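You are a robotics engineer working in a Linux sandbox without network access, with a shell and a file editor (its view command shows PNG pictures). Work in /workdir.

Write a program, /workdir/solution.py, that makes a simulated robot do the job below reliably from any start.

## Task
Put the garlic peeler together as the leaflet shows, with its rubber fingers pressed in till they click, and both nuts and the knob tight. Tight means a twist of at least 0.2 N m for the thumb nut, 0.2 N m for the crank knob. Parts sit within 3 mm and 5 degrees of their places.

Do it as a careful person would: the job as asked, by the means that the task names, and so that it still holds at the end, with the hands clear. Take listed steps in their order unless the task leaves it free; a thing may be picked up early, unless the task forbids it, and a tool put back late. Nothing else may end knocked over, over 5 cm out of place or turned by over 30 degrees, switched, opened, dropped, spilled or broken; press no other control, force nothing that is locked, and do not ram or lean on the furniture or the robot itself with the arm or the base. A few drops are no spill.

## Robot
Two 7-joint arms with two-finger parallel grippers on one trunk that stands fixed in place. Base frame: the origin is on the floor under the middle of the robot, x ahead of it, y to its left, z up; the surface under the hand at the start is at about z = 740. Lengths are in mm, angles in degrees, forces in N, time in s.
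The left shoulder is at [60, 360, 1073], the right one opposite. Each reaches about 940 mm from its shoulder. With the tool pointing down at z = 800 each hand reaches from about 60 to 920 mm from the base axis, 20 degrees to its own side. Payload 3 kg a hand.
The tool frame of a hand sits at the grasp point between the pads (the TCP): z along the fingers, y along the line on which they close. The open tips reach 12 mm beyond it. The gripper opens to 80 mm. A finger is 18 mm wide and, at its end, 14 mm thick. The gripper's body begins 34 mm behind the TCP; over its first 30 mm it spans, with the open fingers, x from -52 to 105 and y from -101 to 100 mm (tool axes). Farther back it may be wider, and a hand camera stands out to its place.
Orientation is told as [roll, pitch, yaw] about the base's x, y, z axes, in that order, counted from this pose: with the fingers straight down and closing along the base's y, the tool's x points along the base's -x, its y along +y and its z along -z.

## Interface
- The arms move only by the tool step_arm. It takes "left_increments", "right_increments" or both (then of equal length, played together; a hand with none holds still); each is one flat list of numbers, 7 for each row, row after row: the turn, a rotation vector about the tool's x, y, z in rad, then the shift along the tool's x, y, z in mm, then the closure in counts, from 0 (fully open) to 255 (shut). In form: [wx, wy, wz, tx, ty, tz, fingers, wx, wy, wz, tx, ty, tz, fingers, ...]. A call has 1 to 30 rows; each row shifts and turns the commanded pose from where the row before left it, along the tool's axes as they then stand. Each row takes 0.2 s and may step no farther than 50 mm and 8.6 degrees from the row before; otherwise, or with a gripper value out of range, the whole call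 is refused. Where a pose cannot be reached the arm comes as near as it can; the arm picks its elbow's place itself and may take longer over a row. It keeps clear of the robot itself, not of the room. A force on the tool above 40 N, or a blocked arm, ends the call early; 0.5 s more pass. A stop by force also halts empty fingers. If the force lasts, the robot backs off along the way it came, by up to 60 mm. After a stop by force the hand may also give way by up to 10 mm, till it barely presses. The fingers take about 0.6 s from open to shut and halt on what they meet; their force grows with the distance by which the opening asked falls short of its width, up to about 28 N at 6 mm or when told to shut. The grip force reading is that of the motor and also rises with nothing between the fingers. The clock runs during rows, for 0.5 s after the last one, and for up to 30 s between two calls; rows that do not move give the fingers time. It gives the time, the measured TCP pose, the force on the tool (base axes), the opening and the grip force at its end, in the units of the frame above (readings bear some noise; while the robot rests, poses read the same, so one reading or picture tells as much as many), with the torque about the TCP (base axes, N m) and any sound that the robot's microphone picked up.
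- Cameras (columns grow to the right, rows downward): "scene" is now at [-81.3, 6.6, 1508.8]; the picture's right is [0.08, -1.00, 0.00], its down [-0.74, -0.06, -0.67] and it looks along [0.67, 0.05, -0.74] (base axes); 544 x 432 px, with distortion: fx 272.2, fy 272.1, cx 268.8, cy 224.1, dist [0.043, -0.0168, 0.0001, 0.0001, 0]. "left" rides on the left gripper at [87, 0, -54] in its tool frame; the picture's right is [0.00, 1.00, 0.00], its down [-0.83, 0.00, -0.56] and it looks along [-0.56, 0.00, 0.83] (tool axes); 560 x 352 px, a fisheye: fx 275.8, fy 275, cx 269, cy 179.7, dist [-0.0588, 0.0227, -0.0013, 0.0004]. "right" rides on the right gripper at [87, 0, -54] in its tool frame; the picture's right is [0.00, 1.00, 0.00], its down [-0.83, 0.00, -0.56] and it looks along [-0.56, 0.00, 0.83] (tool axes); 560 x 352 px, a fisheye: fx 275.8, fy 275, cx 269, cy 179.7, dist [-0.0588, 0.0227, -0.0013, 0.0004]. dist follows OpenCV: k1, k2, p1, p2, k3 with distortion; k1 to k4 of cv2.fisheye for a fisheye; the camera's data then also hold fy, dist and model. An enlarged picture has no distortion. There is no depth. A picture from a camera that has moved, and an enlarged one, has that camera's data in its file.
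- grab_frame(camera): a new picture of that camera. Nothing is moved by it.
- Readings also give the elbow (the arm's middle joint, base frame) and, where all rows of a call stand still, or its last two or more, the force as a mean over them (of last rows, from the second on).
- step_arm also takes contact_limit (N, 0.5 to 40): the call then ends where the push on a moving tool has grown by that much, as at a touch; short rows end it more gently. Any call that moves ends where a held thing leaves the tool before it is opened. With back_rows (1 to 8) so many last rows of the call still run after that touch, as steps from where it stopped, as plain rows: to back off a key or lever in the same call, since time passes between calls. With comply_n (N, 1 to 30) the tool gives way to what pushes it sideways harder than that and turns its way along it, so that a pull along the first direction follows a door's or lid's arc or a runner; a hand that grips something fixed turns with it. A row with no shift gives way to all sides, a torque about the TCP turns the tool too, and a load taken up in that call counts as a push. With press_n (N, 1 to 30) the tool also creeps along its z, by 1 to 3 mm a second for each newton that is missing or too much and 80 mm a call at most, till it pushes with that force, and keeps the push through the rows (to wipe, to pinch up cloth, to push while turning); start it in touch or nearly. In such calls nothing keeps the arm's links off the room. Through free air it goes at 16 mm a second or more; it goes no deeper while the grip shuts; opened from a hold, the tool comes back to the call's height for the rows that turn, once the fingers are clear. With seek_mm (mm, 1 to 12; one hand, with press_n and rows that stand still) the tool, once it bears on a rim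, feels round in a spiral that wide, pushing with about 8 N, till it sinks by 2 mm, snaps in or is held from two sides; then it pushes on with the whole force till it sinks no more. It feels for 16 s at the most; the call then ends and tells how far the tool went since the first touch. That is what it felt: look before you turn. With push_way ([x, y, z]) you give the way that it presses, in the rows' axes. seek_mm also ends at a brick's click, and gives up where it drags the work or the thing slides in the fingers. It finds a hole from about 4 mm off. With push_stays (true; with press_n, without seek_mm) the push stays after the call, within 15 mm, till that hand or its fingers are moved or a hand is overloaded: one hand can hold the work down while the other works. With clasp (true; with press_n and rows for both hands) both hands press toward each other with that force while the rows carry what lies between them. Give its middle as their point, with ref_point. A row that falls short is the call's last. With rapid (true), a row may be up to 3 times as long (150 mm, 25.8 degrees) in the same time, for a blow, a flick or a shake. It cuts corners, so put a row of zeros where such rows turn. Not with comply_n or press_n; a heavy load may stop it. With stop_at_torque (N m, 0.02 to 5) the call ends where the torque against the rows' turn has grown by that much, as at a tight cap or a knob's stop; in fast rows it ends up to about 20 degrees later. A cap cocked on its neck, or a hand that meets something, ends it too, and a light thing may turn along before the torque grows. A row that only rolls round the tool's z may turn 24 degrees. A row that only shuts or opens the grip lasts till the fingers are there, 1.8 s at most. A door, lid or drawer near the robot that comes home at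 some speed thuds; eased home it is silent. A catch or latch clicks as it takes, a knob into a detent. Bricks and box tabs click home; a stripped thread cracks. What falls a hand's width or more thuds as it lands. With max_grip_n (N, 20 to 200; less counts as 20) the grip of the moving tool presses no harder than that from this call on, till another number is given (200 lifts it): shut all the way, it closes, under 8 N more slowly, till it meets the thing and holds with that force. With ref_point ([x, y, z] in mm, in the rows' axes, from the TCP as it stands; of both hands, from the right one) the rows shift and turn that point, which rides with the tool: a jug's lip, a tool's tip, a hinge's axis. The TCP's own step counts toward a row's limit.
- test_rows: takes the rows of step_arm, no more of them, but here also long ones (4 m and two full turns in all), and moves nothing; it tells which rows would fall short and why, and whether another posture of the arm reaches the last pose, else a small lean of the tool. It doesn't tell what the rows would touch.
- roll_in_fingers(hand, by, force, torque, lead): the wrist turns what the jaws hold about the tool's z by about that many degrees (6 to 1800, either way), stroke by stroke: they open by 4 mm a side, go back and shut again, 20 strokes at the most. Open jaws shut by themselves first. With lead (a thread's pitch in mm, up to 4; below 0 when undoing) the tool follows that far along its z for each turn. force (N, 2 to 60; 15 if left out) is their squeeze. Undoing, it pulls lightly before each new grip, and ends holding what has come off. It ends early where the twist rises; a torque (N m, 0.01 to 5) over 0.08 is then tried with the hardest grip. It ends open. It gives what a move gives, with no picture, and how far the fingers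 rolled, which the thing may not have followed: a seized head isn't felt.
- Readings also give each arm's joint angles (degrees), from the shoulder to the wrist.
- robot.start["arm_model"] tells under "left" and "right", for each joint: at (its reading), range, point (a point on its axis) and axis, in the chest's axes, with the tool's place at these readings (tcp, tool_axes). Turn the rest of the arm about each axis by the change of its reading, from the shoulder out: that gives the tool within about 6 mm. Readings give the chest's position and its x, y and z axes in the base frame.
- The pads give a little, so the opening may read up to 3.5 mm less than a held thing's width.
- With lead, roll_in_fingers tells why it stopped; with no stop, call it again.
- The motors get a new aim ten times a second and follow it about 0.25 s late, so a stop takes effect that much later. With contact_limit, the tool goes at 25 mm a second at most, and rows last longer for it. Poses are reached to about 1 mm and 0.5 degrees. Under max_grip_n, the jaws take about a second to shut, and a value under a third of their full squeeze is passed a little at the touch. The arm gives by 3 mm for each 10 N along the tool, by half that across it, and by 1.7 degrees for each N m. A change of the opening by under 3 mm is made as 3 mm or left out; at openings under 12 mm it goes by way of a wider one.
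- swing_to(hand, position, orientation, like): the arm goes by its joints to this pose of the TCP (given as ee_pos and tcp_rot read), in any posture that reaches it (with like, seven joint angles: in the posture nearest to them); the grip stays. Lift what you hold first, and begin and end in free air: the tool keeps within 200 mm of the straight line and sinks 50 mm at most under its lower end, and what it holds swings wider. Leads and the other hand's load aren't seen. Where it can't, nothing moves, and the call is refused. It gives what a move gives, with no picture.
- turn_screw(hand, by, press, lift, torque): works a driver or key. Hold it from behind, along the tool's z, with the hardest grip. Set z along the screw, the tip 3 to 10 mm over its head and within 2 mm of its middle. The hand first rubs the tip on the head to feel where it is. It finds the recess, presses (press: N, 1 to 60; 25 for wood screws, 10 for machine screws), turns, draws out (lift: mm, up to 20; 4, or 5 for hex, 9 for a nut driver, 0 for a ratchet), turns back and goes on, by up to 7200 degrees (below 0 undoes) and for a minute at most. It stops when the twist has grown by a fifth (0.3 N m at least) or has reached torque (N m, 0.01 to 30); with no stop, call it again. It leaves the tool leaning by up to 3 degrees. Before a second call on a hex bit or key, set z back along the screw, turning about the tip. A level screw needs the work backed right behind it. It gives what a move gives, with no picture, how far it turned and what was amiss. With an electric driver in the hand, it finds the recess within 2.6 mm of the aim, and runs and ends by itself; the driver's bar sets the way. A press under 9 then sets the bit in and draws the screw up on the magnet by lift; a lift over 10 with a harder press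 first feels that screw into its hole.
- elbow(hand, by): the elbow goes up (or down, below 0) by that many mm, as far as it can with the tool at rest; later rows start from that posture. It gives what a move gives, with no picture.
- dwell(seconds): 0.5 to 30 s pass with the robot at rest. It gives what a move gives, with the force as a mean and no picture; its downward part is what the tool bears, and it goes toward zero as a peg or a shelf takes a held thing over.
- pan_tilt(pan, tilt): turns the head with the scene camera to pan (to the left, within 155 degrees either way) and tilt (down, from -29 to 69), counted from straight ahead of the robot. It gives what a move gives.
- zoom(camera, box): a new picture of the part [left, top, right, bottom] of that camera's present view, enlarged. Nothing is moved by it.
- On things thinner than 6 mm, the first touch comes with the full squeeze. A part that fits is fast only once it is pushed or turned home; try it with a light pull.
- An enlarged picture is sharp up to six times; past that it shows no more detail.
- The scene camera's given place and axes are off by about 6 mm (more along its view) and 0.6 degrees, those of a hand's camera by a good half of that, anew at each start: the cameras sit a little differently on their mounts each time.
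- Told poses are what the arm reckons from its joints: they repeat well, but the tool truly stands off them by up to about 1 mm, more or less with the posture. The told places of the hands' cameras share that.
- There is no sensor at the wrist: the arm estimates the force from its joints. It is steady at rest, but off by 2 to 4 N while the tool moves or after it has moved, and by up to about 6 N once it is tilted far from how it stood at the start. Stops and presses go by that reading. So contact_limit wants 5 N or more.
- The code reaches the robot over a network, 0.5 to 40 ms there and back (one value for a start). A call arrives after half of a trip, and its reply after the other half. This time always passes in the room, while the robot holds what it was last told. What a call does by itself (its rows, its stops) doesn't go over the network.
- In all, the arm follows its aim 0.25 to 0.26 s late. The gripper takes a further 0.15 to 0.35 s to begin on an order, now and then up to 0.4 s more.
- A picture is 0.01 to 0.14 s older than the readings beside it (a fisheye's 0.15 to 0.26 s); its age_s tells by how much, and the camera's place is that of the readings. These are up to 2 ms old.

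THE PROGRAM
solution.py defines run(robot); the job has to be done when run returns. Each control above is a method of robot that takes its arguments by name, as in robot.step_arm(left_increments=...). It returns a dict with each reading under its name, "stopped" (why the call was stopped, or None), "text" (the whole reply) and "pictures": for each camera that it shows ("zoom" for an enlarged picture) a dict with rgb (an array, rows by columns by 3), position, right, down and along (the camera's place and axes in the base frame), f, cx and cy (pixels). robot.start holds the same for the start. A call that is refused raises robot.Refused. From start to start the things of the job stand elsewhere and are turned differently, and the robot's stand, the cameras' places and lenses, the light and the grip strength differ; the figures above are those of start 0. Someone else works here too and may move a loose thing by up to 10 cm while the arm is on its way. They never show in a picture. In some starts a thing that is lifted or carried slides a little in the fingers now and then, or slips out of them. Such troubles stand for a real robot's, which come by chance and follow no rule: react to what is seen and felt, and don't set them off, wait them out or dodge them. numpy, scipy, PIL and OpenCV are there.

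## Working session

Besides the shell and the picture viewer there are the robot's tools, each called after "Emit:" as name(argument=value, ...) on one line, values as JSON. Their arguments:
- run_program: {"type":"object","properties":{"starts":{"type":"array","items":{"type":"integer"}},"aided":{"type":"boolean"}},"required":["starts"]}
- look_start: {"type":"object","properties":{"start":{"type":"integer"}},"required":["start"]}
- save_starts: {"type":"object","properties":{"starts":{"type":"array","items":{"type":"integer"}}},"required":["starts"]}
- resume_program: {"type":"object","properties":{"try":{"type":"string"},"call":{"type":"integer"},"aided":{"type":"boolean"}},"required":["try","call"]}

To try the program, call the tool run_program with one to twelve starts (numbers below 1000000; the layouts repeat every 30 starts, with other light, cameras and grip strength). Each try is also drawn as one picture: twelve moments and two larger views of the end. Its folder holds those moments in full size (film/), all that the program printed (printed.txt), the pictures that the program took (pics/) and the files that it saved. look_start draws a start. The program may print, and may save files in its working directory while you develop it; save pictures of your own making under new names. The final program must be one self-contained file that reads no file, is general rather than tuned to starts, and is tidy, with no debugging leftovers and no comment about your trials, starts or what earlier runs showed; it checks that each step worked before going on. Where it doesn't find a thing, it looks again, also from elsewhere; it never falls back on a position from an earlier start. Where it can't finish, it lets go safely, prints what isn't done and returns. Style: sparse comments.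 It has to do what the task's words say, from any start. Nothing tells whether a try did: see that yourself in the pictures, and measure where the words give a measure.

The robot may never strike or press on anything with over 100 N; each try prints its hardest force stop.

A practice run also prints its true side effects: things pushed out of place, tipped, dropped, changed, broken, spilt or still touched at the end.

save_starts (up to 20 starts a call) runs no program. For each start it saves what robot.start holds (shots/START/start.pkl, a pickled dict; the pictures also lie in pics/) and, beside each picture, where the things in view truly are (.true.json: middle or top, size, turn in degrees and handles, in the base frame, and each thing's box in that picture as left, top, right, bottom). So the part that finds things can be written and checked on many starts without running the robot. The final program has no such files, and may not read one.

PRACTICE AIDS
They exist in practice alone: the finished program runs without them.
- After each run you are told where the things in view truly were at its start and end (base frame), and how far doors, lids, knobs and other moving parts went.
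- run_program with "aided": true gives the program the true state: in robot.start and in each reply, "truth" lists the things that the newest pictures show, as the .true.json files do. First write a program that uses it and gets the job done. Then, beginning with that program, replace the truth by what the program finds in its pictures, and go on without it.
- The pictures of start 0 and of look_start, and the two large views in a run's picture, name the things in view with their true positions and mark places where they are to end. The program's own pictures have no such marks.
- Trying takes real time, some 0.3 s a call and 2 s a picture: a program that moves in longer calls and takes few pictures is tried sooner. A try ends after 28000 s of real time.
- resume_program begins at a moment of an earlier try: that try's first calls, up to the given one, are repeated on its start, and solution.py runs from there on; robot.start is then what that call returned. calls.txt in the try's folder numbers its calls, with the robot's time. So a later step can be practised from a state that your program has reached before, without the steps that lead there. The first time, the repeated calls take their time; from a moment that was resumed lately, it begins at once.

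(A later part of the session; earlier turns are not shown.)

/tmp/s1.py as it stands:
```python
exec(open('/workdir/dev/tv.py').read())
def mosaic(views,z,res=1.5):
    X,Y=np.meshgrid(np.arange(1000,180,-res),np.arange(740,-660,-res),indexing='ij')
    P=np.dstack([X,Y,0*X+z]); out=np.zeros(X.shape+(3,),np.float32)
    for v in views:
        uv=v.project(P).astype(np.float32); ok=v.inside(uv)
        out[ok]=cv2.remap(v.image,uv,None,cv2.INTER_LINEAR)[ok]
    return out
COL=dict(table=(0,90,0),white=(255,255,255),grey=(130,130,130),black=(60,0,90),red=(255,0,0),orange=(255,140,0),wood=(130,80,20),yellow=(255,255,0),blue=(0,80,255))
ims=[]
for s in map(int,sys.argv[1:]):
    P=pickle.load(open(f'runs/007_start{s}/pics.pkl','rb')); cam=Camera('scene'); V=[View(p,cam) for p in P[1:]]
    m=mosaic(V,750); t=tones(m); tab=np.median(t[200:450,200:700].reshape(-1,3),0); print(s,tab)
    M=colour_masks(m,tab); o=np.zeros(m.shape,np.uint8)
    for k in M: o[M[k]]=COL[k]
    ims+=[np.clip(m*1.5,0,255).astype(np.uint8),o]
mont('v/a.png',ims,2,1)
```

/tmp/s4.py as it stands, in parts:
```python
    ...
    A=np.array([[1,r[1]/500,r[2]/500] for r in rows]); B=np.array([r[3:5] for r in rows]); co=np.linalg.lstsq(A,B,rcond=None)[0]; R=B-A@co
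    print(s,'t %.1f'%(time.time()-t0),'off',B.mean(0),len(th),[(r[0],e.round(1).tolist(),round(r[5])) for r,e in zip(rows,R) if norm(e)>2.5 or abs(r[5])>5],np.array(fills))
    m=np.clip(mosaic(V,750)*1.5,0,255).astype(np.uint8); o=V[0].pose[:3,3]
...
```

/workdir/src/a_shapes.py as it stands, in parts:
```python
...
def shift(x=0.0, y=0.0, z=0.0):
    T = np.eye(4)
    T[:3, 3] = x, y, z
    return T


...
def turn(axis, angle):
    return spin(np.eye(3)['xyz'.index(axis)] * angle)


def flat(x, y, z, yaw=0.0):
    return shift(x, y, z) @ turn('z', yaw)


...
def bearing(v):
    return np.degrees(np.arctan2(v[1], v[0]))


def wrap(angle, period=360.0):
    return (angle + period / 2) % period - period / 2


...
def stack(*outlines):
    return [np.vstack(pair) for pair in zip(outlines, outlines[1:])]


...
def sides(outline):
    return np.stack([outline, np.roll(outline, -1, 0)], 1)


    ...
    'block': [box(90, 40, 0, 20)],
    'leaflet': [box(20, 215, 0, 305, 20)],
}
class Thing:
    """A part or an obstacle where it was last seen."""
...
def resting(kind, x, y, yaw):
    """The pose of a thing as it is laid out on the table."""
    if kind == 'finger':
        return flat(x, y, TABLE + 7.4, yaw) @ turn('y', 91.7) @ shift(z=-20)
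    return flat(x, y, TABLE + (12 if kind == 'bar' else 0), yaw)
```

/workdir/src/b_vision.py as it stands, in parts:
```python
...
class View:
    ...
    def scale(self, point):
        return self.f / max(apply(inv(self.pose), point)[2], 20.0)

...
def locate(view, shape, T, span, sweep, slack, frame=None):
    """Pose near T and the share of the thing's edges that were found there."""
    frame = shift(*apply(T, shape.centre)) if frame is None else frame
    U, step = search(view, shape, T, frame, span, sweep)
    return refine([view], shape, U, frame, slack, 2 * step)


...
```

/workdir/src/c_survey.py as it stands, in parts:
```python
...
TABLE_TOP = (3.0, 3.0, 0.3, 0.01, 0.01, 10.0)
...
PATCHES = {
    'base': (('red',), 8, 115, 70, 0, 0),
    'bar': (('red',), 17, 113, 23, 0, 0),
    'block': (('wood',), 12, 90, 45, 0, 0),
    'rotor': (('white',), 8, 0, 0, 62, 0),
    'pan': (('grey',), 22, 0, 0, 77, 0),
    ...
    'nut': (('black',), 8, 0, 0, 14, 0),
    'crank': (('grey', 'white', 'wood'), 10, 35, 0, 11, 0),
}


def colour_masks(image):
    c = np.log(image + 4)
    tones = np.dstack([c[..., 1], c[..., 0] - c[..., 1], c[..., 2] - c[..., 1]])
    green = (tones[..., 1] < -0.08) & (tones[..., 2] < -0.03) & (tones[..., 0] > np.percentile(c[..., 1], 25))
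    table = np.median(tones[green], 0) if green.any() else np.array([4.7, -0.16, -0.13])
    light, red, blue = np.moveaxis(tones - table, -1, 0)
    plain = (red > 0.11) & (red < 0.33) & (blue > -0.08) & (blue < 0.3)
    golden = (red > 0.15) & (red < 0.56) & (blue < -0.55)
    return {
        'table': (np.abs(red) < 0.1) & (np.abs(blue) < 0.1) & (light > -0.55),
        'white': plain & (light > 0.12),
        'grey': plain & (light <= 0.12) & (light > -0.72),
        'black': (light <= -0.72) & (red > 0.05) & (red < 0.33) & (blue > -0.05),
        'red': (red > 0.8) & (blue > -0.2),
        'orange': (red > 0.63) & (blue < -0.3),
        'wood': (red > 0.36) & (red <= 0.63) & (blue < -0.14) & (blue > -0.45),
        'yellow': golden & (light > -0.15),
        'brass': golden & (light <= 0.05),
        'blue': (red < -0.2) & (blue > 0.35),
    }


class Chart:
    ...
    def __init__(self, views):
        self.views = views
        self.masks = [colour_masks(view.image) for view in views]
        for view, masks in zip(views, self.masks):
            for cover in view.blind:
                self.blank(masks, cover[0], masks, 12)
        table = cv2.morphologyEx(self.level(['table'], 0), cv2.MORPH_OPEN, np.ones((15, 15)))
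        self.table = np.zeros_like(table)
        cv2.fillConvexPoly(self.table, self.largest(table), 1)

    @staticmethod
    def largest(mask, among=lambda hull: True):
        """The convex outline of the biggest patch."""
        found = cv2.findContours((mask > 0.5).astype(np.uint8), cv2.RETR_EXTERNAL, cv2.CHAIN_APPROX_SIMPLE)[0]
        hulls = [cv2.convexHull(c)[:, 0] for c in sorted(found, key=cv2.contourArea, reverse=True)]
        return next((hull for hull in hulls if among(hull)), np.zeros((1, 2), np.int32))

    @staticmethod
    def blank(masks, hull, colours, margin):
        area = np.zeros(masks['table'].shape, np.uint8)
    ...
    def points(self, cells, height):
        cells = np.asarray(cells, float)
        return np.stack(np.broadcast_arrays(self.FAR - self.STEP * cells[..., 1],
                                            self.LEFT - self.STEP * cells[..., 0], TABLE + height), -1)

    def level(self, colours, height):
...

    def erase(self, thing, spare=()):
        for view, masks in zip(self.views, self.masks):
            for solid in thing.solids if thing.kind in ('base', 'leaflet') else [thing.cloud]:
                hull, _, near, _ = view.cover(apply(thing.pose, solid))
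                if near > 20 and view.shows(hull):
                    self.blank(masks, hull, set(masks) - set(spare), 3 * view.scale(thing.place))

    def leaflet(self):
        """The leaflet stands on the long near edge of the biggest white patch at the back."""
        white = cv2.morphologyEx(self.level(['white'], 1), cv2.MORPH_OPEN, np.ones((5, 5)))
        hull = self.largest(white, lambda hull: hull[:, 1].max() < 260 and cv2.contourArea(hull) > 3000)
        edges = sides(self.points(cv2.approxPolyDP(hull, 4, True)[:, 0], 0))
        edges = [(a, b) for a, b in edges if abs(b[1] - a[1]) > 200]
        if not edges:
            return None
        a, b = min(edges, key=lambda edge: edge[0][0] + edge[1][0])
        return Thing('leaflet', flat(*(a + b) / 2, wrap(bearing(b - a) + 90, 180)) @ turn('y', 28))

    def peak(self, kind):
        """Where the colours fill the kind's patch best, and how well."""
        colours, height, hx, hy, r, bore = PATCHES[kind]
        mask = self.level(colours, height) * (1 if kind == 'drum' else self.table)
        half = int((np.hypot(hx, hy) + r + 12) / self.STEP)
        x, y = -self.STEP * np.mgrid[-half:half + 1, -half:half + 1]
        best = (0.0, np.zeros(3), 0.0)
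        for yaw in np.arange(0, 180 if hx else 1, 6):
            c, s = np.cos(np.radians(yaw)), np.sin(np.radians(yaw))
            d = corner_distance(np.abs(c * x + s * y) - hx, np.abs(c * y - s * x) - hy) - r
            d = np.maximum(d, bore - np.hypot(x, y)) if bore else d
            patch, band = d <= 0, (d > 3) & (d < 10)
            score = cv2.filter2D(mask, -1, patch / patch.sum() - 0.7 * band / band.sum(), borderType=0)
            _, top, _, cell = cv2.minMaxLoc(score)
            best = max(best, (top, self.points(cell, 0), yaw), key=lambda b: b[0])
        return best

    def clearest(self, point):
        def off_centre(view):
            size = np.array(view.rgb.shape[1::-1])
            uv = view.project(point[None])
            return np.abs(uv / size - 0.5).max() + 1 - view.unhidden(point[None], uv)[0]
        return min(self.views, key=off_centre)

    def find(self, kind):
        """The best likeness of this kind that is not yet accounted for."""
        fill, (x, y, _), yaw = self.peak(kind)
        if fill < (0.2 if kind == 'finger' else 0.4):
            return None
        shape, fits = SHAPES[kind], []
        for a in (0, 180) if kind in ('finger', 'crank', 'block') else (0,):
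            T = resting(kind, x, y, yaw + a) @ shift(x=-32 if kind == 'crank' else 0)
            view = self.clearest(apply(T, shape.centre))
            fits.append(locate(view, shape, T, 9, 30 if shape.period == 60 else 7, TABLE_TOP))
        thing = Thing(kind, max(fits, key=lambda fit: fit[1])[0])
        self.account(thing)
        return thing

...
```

View /workdir/v/a.png

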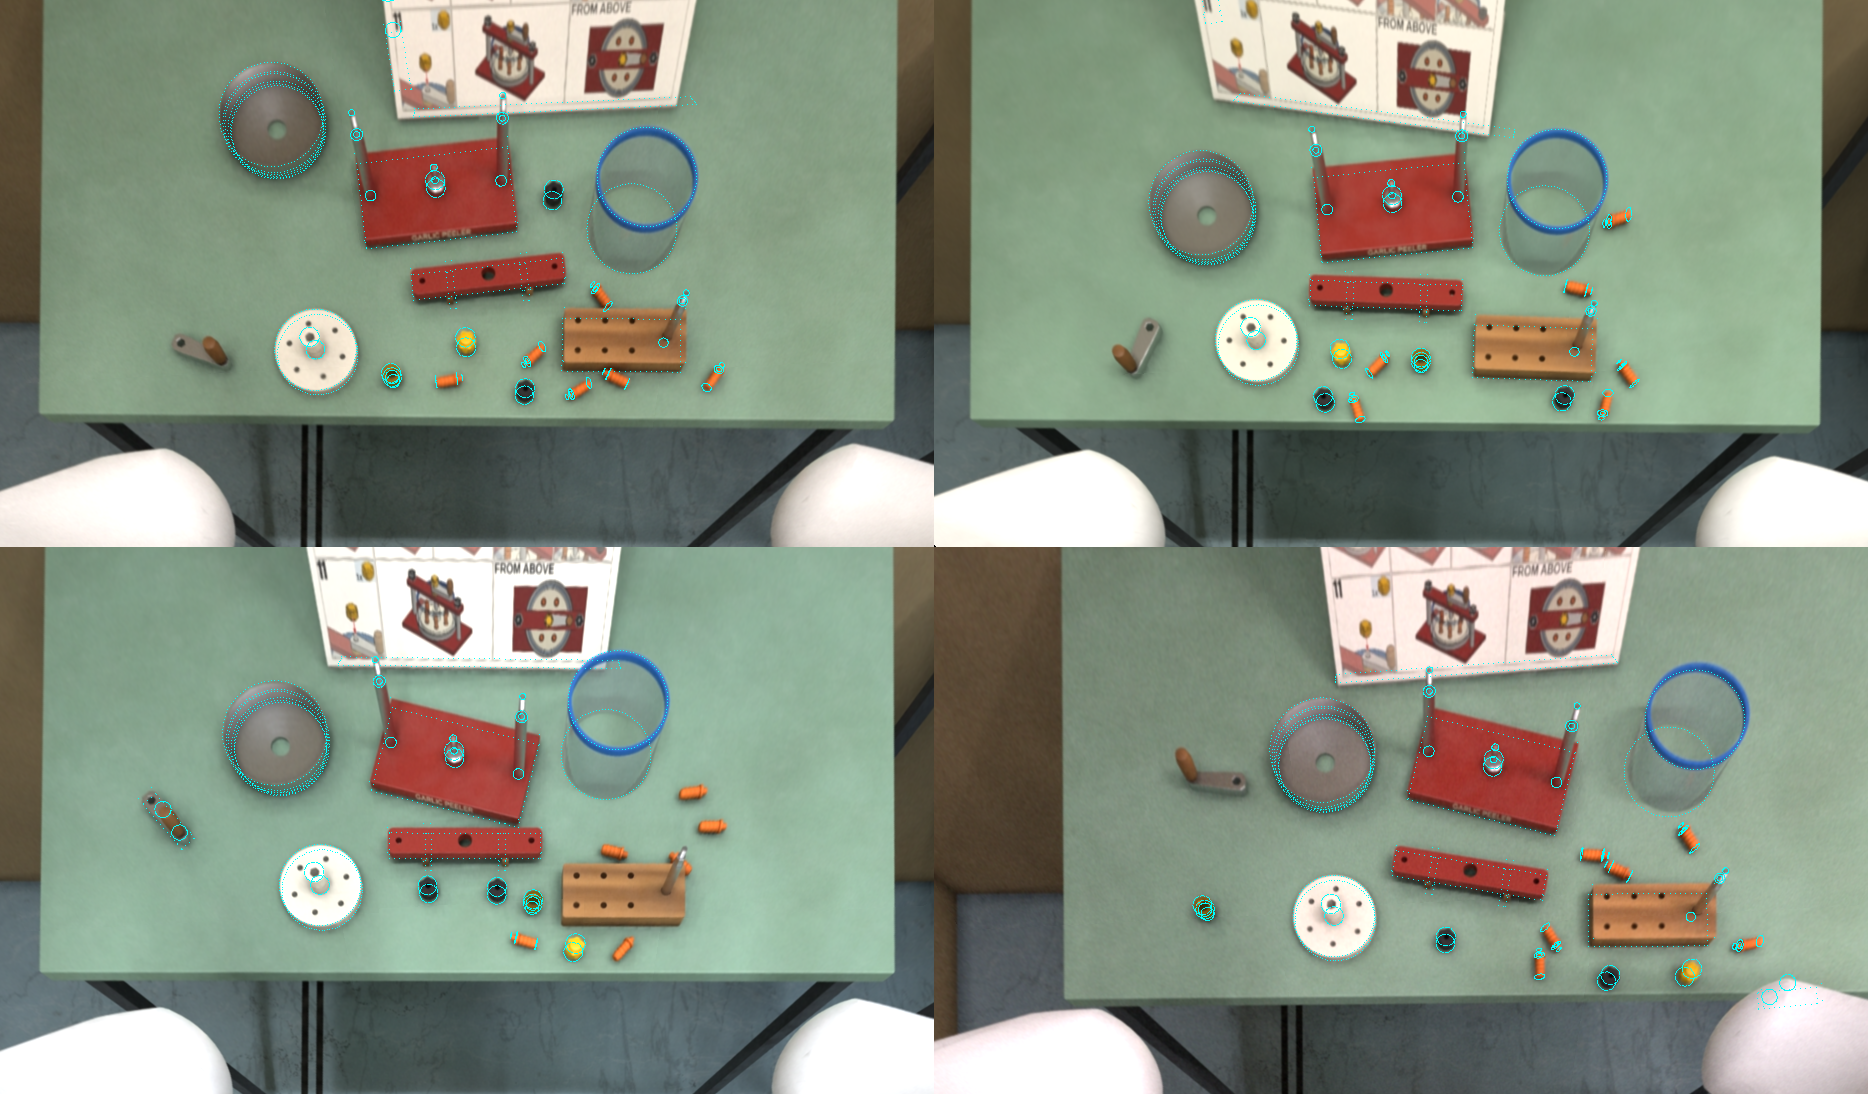

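```bash
cd /workdir && python - <<'E'
s=open('src/c_survey.py').read()
s=s.replace("""    'crank': (('grey', 'white', 'wood'), 10, 35, 0, 11, 0),
""","""    'crank': (('wood',), 30, 0, 0, 12, 0),
""")
a=s.index('def colour_masks'); b=s.index("    plain = ")
s=s[:a]+'''def tones(image):
    """Logarithmic brightness, redness and blueness."""
    r, g, b = np.moveaxis(np.log(image + 4), -1, 0)
    return np.stack([g, r - g, b - g], -1)


def table_tone(views):
    seen = np.vstack([tones(view.image[::6, ::6]).reshape(-1, 3) for view in views])
    green = -seen[:, 1] - seen[:, 2]
    green[(seen[:, 1] > 0) | (seen[:, 2] > 0.06)] = -1
    return np.median(seen[green >= min(0.2, np.percentile(green, 90))], 0)


def colour_masks(image, table):
    light, red, blue = np.moveaxis(tones(image) - table, -1, 0)
'''+s[b:]
s=s.replace("self.masks = [colour_masks(view.image) for view in views]","tone = table_tone(views)\n        self.masks = [colour_masks(view.image, tone) for view in views]")
a=s.index("        table = cv2.morphologyEx(self.level(['table']"); b=s.index("    @staticmethod\n    def blank")
s=s[:a]+'''        self.bare = self.level(['table'], 0) > 0.5
        wide = cv2.findNonZero(cv2.morphologyEx(self.bare.astype(np.uint8), cv2.MORPH_OPEN, np.ones((21, 21))))
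        self.table = np.zeros(self.SIZE[::-1], np.uint8)
        if wide is not None:
            cv2.fillConvexPoly(self.table, cv2.convexHull(wide), 1)

'''+s[b:]
a=s.index("        white = cv2.morphologyEx("); b=s.index("    def peak(")
s=s[:a]+'''        white = cv2.morphologyEx(self.level(['white', 'grey'], 1), cv2.MORPH_OPEN, np.ones((2, 2)))
        white = cv2.morphologyEx(white * cv2.dilate(self.level(['white'], 1), np.ones((9, 9))), cv2.MORPH_CLOSE,
                                 np.ones((5, 5)))
        white = cv2.morphologyEx(white, cv2.MORPH_OPEN, np.ones((13, 13)))
        patches = cv2.findContours((white > 0.5).astype(np.uint8), cv2.RETR_EXTERNAL, cv2.CHAIN_APPROX_SIMPLE)[0]
        for patch in sorted(patches, key=cv2.contourArea, reverse=True):
            corners = self.points(cv2.approxPolyDP(cv2.convexHull(patch), 4, True)[:, 0], 0)
            edges = [(a, b) for a, b in sides(corners) if abs(b[1] - a[1]) > 200]
            if edges and corners[:, 0].min() > 500:
                a, b = min(edges, key=lambda edge: edge[0][0] + edge[1][0])
                return Thing('leaflet', flat(*(a + b) / 2, wrap(bearing(b - a) + 90, 180)) @ turn('y', 28))
        return None

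'''+s[b:]
s=s.replace("mask = self.level(colours, height) * (1 if kind == 'drum' else self.table)","mask = self.level(colours, height)")
s=s.replace("_, top, _, cell = cv2.minMaxLoc(score)","_, top, _, cell = cv2.minMaxLoc(score * cv2.dilate(self.table, np.ones((9, 9))))")
s=s.replace("3 * view.scale(thing.place))","margin * view.scale(thing.place))").replace("    def erase(self, thing, spare=()):\n","    def erase(self, thing, spare=()):\n        margin = 14 if thing.kind == 'leaflet' else 3\n")
a=s.index("        shape, fits = SHAPES[kind], []"); b=s.index("        thing = Thing(kind, max(")
s=s[:a]+'''        shape, fits = SHAPES[kind], []
        sweep = {60: 30, 360: 180}.get(shape.period, 7) if PATCHES[kind][2] == 0 else 7
        for a in (0, 180) if kind in ('finger', 'block') else (0,):
            T = resting(kind, x, y, yaw + a) @ shift(x=-HANDLE if kind == 'crank' else 0)
            view = self.clearest(np.array([x, y, TABLE + 10]))
            fits.append(locate(view, shape, T, 9, sweep, TABLE_TOP, shift(x, y, TABLE)))
'''+s[b:]
open('src/c_survey.py','w').write(s)
E
sed -i 's/,np.array(fills))/,np.array(fills)[[0,1,2,3,4,5,11,12,13,14,16,17,18]], th[0].place.round(), round(bearing(th[0].pose[:,0])))/' /tmp/s4.py
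python /tmp/s4.py 0 2 6 18 7 8 16 14  3  13 15 17 
```

```text
0 t 5.0 off [ 1.06 -9.45] 21 [] [0.87 0.92 0.95 0.91 0.88 0.89 0.81 0.07 0.89 0.83 0.91 0.69 0.77] [841. -93. 740.] 2
2 t 4.9 off [-7.23 -2.37] 21 [] [0.87 0.89 0.94 0.91 0.93 0.89 0.81 0.07 0.88 0.84 0.92 0.69 0.75] [830.  94. 740.] -7
6 t 5.0 off [-12.37  -7.57] 21 [] [0.87 0.91 0.94 0.9  0.92 0.7  0.4  0.07 0.87 0.88 0.94 0.68 0.77] [826.  38. 740.] -1
18 t 4.9 off [5.3  1.88] 21 [('drum', [-4.7, 2.4], 0), ('finger', [1.5, -0.0], 179)] [0.88 0.87 0.95 0.94 0.93 0.83 0.85 0.08 0.75 0.9  0.93 0.73 0.76] [ 819. -100.  740.] 4
7 t 4.9 off [-0.33  1.46] 21 [('finger', [0.2, 0.7], -83)] [0.87 0.87 0.93 0.93 0.94 0.87 0.63 0.07 0.87 0.82 0.93 0.67 0.75] [803.  28. 740.] 4
8 t 4.9 off [ 1.14 -2.01] 21 [('finger', [-0.5, 0.3], -81), ('finger', [-0.6, -0.8], 83)] [0.83 0.91 0.91 0.89 0.9  0.67 0.78 0.08 0.88 0.85 0.92 0.7  0.77] [811.  27. 740.] 2
16 t 4.9 off [ 1.67 -3.  ] 21 [('drum', [-6.1, 0.8], 0)] [0.87 0.91 0.92 0.91 0.92 0.83 0.84 0.05 0.86 0.88 0.91 0.68 0.74] [771. 135. 740.] 2
14 t 5.0 off [-17.33   6.5 ] 21 [('finger', [0.0, -0.5], 82), ('finger', [-0.4, 4.2], -169)] [0.85 0.88 0.94 0.93 0.9  0.61 0.8  0.06 0.88 0.87 0.9  0.71 0.76] [ 793. -192.  740.] 0
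3 t 4.9 off [ 5.53 -3.02] 21 [('drum', [-5.8, 1.1], 0), ('finger', [3.5, -0.4], 4)] [0.87 0.88 0.93 0.88 0.94 0.73 0.85 0.07 0.87 0.83 0.94 0.67 0.74] [757.  56. 740.] 0
13 t 4.9 off [5.18 2.84] 21 [('finger', [0.4, -0.2], 81)] [0.88 0.84 0.92 0.9  0.95 0.88 0.81 0.07 0.84 0.73 0.93 0.69 0.77] [714.  81. 740.] -1
15 t 5.0 off [11.97 12.98] 21 [] [0.87 0.89 0.96 0.9  0.92 0.88 0.84 0.07 0.79 0.9  0.94 0.7  0.75] [879. 135. 740.] 1
17 t 4.9 off [9.19 5.9 ] 21 [('drum', [-4.5, 1.1], 0), ('finger', [2.3, -1.0], 0)] [0.88 0.92 0.96 0.9  0.9  0.8  0.83 0.04 0.87 0.73 0.92 0.66 0.76] [831.  75. 740.] -1
```

View /workdir/v/a.png

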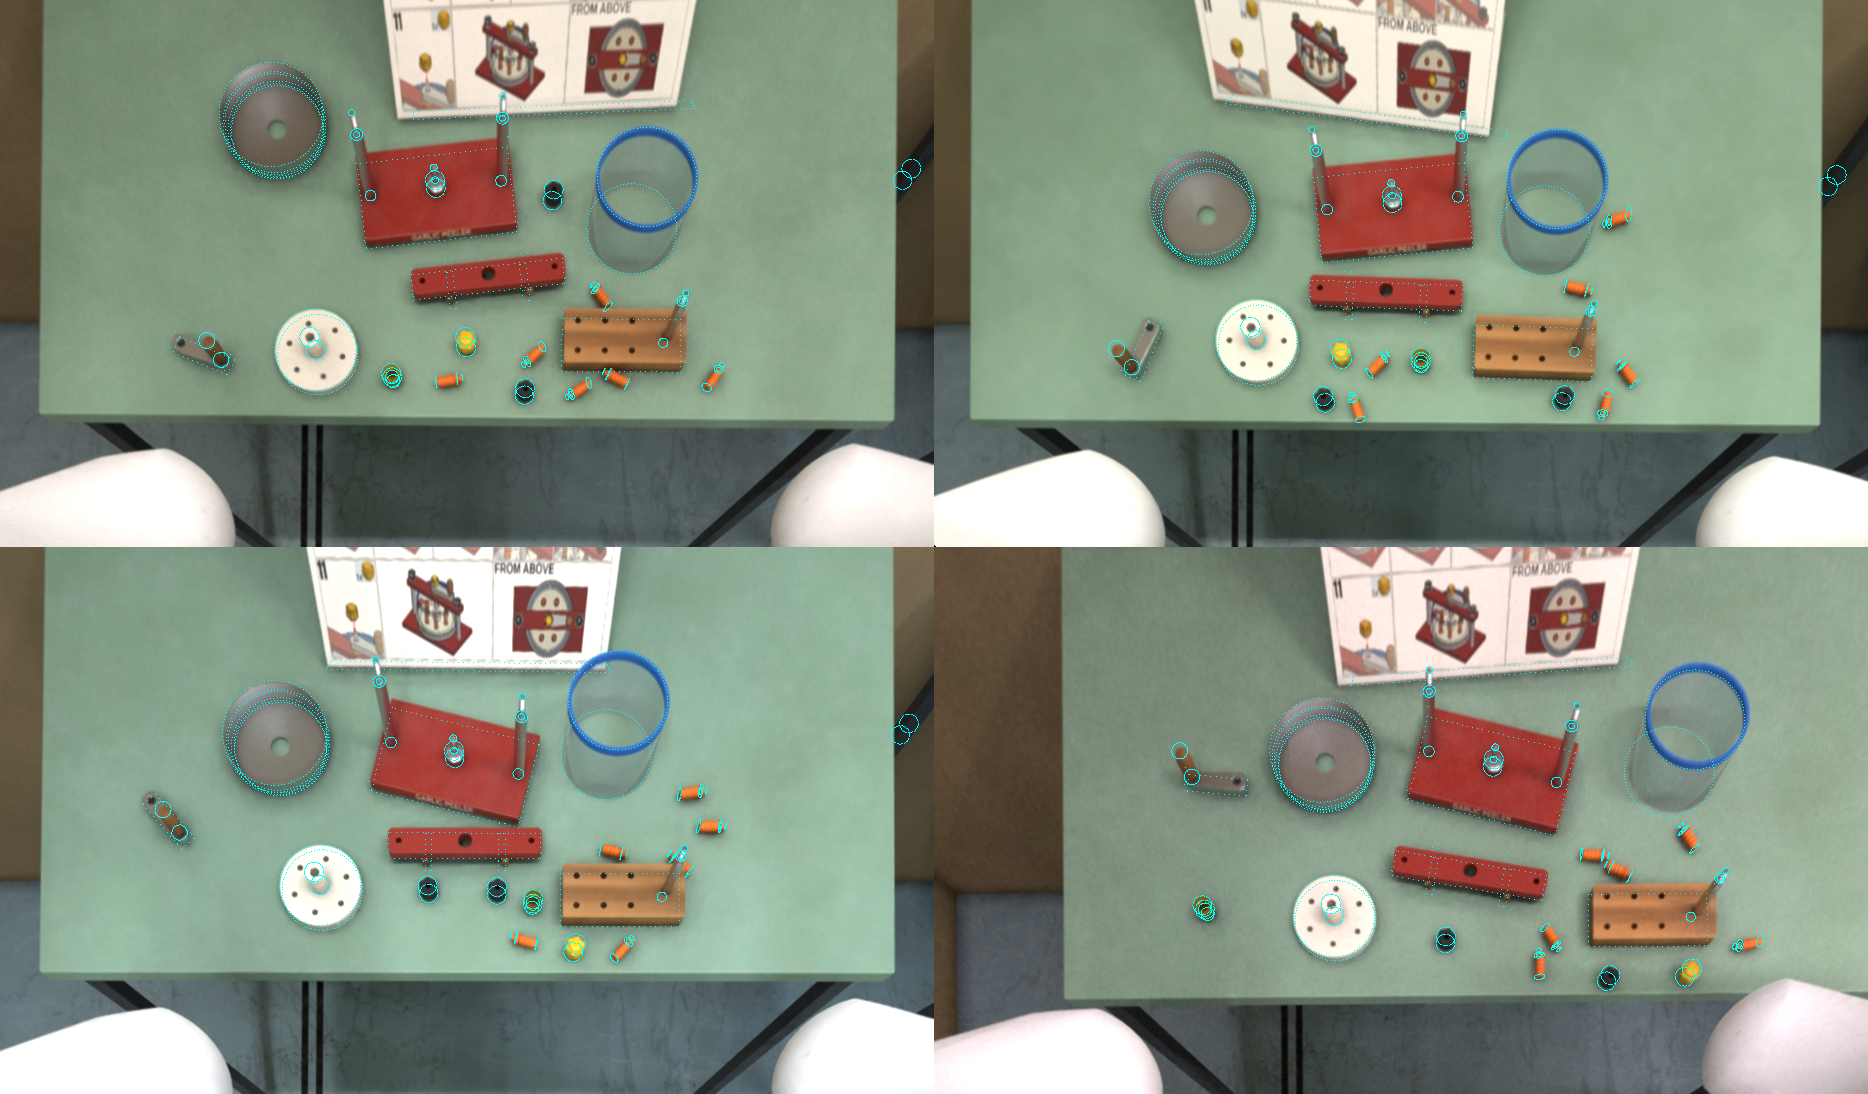

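```bash
cd /workdir && sed -i 's/score \* cv2.dilate(self.table, np.ones((9, 9)))/score * cv2.erode(self.table, np.ones((7, 7)))/' src/c_survey.py && sed -i "s/'leaflet': \[box(20, 215, 0, 305, 20)\]/'leaflet': [box(20, 240, 0, 305, 20)]/" src/a_shapes.py && python /tmp/s4.py 0 6 16 | cut -c1-200; python -c "
import pickle
s=pickle.load(open('shots/0/start.pkl','rb'))
for c,p in s['pictures'].items(): print(c,{k:v for k,v in p.items() if k!='rgb'})
P=pickle.load(open('runs/005_start0/pics.pkl','rb'))
print({k:v for k,v in P[0].items() if k not in('rgb','truth')})
print(s['text'][:300])
"; cat src/b_vision.py | sed -n 1,95p
```

```text
0 t 4.9 off [ 1.06 -9.45] 20 [] [0.87 0.92 0.95 0.91 0.88 0.89 0.81 0.07 0.89 0.83 0.91 0.26 0.77] [841. -93. 740.] 2
6 t 4.9 off [-12.37  -7.57] 20 [] [0.87 0.91 0.94 0.9  0.92 0.65 0.4  0.07 0.87 0.88 0.94 0.25 0.77] [826.  38. 740.] -1
16 t 4.7 off [ 1.67 -3.  ] 20 [('drum', [-6.1, 0.8], 0)] [0.87 0.91 0.92 0.91 0.92 0.83 0.84 0.05 0.86 0.88 0.91 0.17 0.74] [771. 135. 740.] 2
scene {'position': array([ -81.3,    6.6, 1508.8]), 'right': array([ 0.0805, -0.9968,  0.    ]), 'down': array([-0.7384, -0.0597, -0.6717]), 'along': array([ 0.6695,  0.0541, -0.7408]), 'f': 272.2, 'cx': 268.8, 'cy': 224.1, 'fy': 272.1, 'dist': array([ 0.043 , -0.0168,  0.0001,  0.0001,  0.    ]), 'model': 'radial', 'age_s': 0.122}
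right {'position': array([ 527. , -256. , 1103.8]), 'right': array([0.e+00, 1.e+00, 7.e-04]), 'down': array([ 8.260e-01, -4.000e-04,  5.637e-01]), 'along': array([ 5.637e-01,  6.000e-04, -8.260e-01]), 'f': 275.8, 'cx': 269.0, 'cy': 179.7, 'fy': 275.0, 'dist': array([-0.0588,  0.0227, -0.0013,  0.0004]), 'model': 'fisheye', 'age_s': 0.179}
left {'position': array([ 407.7,  195.5, 1091. ]), 'right': array([0.0021, 1.    , 0.0019]), 'down': array([ 0.8269, -0.0028,  0.5623]), 'along': array([ 5.624e-01,  4.000e-04, -8.269e-01]), 'f': 275.8, 'cx': 269.0, 'cy': 179.7, 'fy': 275.0, 'dist': array([-0.0588,  0.0227, -0.0013,  0.0004]), 'model': 'fisheye', 'age_s': 0.244}
{'position': array([359.8, 275.2, 921.3]), 'right': array([0.0025, 1.    , 0.0012]), 'down': array([ 0.827 , -0.0027,  0.5621]), 'along': array([ 5.621e-01, -4.000e-04, -8.270e-01]), 'f': 693.4, 'cx': 278.6, 'cy': 278.5, 'age_s': 0.251, 'tag': 'rotor', 'cam': 'left', 'pose': (array([446.4, 274.8, 868. ]), array([[-9.99996954e-01,  1.74532837e-03, -1.74532571e-03],
       [ 1.74532571e-03,  9.99998477e-01,  3.04617110e-06],
       [ 1.74532837e-03,  2.11758237e-22, -9.99998477e-01]]))}
t: 0.0
left_ee_pos: [494.1, 195.0, 1037.8]
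left_tcp_rot: [0.1, 0.1, -0.1]
left_force: [0.0, 0.0, 0.0]
left_moment: [0.0, 0.0, 0.0]
left_grip_width: 80.1
left_gripper_force: 0.1
left_joint angles: [14.2, -11.9, 6.4, 137.1, 1.6, 54.9, 19.5]
left_elbow: [71.9, 347.1, 1398.9]
right_ee_pos: [613.1, -255.


# ---------------------------------------------------------------- seeing

def hull_depth(hull, uv):
    """How far pixels lie inside a convex outline."""
    d = np.roll(hull, -1, 0) - hull
    d = d / np.maximum(norm(d, axis=1), 1e-9)[:, None]
    gap = uv[:, None] - hull
    return (d[:, 0] * gap[..., 1] - d[:, 1] * gap[..., 0]).min(1)


class Camera:
    def __init__(self, name):
        self.name = name
        self.mount = np.eye(4)


class View:
    """One undistorted picture. `blind` solids hide all they cover, `screens` what lies behind and below."""

    def __init__(self, picture, camera, blind=(), screens=()):
        self.rgb = np.asarray(picture['rgb'])
        self.camera = camera
        self.told = shift(*picture['position'])
        self.told[:3, :3] = np.column_stack([picture[k] for k in ('right', 'down', 'along')])
        self.f = picture['f']
        self.centre = np.array([picture['cx'], picture['cy']])
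        self.image = cv2.GaussianBlur(self.rgb.astype(np.float32), (0, 0), 1.0)
        self.blind = [self.cover(solid) for solid in blind]
        self.screens = [self.cover(solid) for solid in screens]
        self.screens = [cover for cover in self.screens if self.shows(cover[0])]

    @property
    def pose(self):
        return self.told @ self.camera.mount

    def project(self, points, pose=None):
        v = apply(inv(self.pose if pose is None else pose), points)
        return self.f * v[..., :2] / np.maximum(v[..., 2:], 1.0) + self.centre

    def scale(self, point):
        return self.f / max(apply(inv(self.pose), point)[2], 20.0)

    def inside(self, uv, margin=2):
        h, w = self.rgb.shape[:2]
        return ((uv >= margin) & (uv <= (w - 1 - margin, h - 1 - margin))).all(-1)

    def hull(self, points):
        uv = self.project(points)
        k = cv2.convexHull(uv.astype(np.float32), returnPoints=False)[:, 0]
        return points[k], uv[k]

    def shows(self, hull):
        return (hull.max(0) > 0).all() and (hull.min(0) < self.rgb.shape[1::-1]).all()

    def cover(self, solid):
        depth = apply(inv(self.pose), solid)[:, 2]
        if depth.max() < 20:
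            return np.full((3, 2), -99.0), 0.0, 0.0, 0.0
        return self.hull(solid)[1], -0.8 * self.scale(solid.mean(0)), depth.min(), solid[:, 2].max()

    def unhidden(self, points, uv):
        keep = self.inside(uv, 4)
        depth = apply(inv(self.pose), points)[:, 2]
        for hull, margin, _, _ in self.blind:
            keep &= hull_depth(hull, uv) < margin
        for hull, margin, near, top in self.screens:
            behind = keep & (depth > near) & (points[:, 2] < top - 2)
            keep[behind] = hull_depth(hull, uv[behind]) < margin
        return keep

    def outline(self, shape, T, count):
        """Points along the edges that should show, with their pixels and normals."""
        hulls = [self.hull(apply(T, s)) for s in shape.solids]
        lines = np.concatenate([apply(T, shape.edges)] + [sides(h) for h, _ in hulls])
        ends = self.project(lines)
        way = ends[:, 1] - ends[:, 0]
        length = norm(way, axis=1) + 1e-9
        total = np.cumsum(length)
        at = np.linspace(0, total[-1], 6 * count, endpoint=False)
        k = np.searchsorted(total, at, side='right')
        part = ((at - total[k] + length[k]) / length[k])[:, None]
        points = lines[k, 0] + part * (lines[k, 1] - lines[k, 0])
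        uv = self.project(points)
        keep = self.unhidden(points, uv)
        for _, hull in hulls:
            test = keep & (k >= len(shape.edges))
            keep[test] = hull_depth(hull, uv[test]) < 0.05
        keep = np.flatnonzero(keep)
        keep = keep[::max(1, len(keep) // count)]
        normal = way[k, ::-1] * (1, -1) / length[k, None]
        return points[keep], uv[keep], normal[keep]

    def edge_offsets(self, uv, normal, reach):
```

```bash
cd /workdir && python -c "
import pickle,numpy as np
np.set_printoptions(suppress=True,precision=3)
P=pickle.load(open('runs/005_start0/pics.pkl','rb'))
for p in P:
    if p['tag'] in('post','base','shafttop'): print(p['tag'],p['rgb'].shape,p['pose'][1].T@p['along'],p['pose'][1].T@p['right'],p['pose'][1].T@(p['position']-p['pose'][0]),p['f'],p['cx'],p['cy'])
P=pickle.load(open('runs/007_start0/pics.pkl','rb'))
for p in P: print(p['rgb'].shape,p['along'],p['f'],p['cx'],p['cy'])
"
```

```text
base (560, 560, 3) [-0.564  0.001  0.826] [-0.001  1.    -0.001] [ 86.415   0.263 -53.303] 397.1 278.9 265.6
post (560, 560, 3) [-0.564  0.001  0.826] [-0.001  1.    -0.001] [ 86.415   0.263 -53.303] 1963.0 -654.8 13.3
base (560, 560, 3) [-0.563 -0.001  0.826] [-0.001  1.     0.001] [ 86.226   0.602 -52.85 ] 446.1 281.2 268.8
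post (560, 560, 3) [-0.563 -0.001  0.826] [-0.002  1.     0.001] [ 86.226   0.602 -52.85 ] 2089.1 -460.5 -274.5
base (560, 560, 3) [-0.563  0.001  0.826] [-0.001  1.    -0.001] [ 86.722   0.535 -52.954] 445.1 279.6 266.6
post (560, 560, 3) [-0.563  0.001  0.826] [-0.     1.    -0.001] [ 86.722   0.535 -52.954] 2011.6 -515.7 405.5
base (560, 560, 3) [-0.563 -0.     0.827] [-0.001  1.    -0.   ] [ 86.768   0.422 -53.152] 660.4 277.3 260.7
post (560, 560, 3) [-0.563 -0.     0.827] [-0.001  1.    -0.   ] [ 86.768   0.422 -53.152] 2089.1 -335.7 -36.1
shafttop (560, 560, 3) [-0.564 -0.     0.826] [-0.001  1.    -0.   ] [ 86.101  -0.55  -53.2  ] 2089.1 281.9 178.6
shafttop (560, 560, 3) [-0.564 -0.002  0.826] [-0.002  1.     0.001] [ 86.692  -0.397 -53.256] 2089.1 274.7 245.4
shafttop (560, 560, 3) [-0.563  0.001  0.826] [-0.001  1.    -0.002] [ 86.489  -0.119 -53.085] 2089.1 286.5 177.1
(432, 544, 3) [ 0.642  0.033 -0.766] 272.2 268.8 224.1
(435, 544, 3) [ 0.642  0.033 -0.766] 725.9 -151.6 79.1
(435, 544, 3) [ 0.642  0.033 -0.766] 800.9 293.2 84.1
(435, 544, 3) [ 0.642  0.033 -0.766] 730.0 698.9 113.7
(435, 544, 3) [ 0.642  0.033 -0.766] 956.2 -172.3 334.8
(435, 544, 3) [ 0.642  0.033 -0.766] 1042.2 274.4 360.9
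(435, 544, 3) [ 0.642  0.033 -0.766] 947.7 685.6 361.6
```

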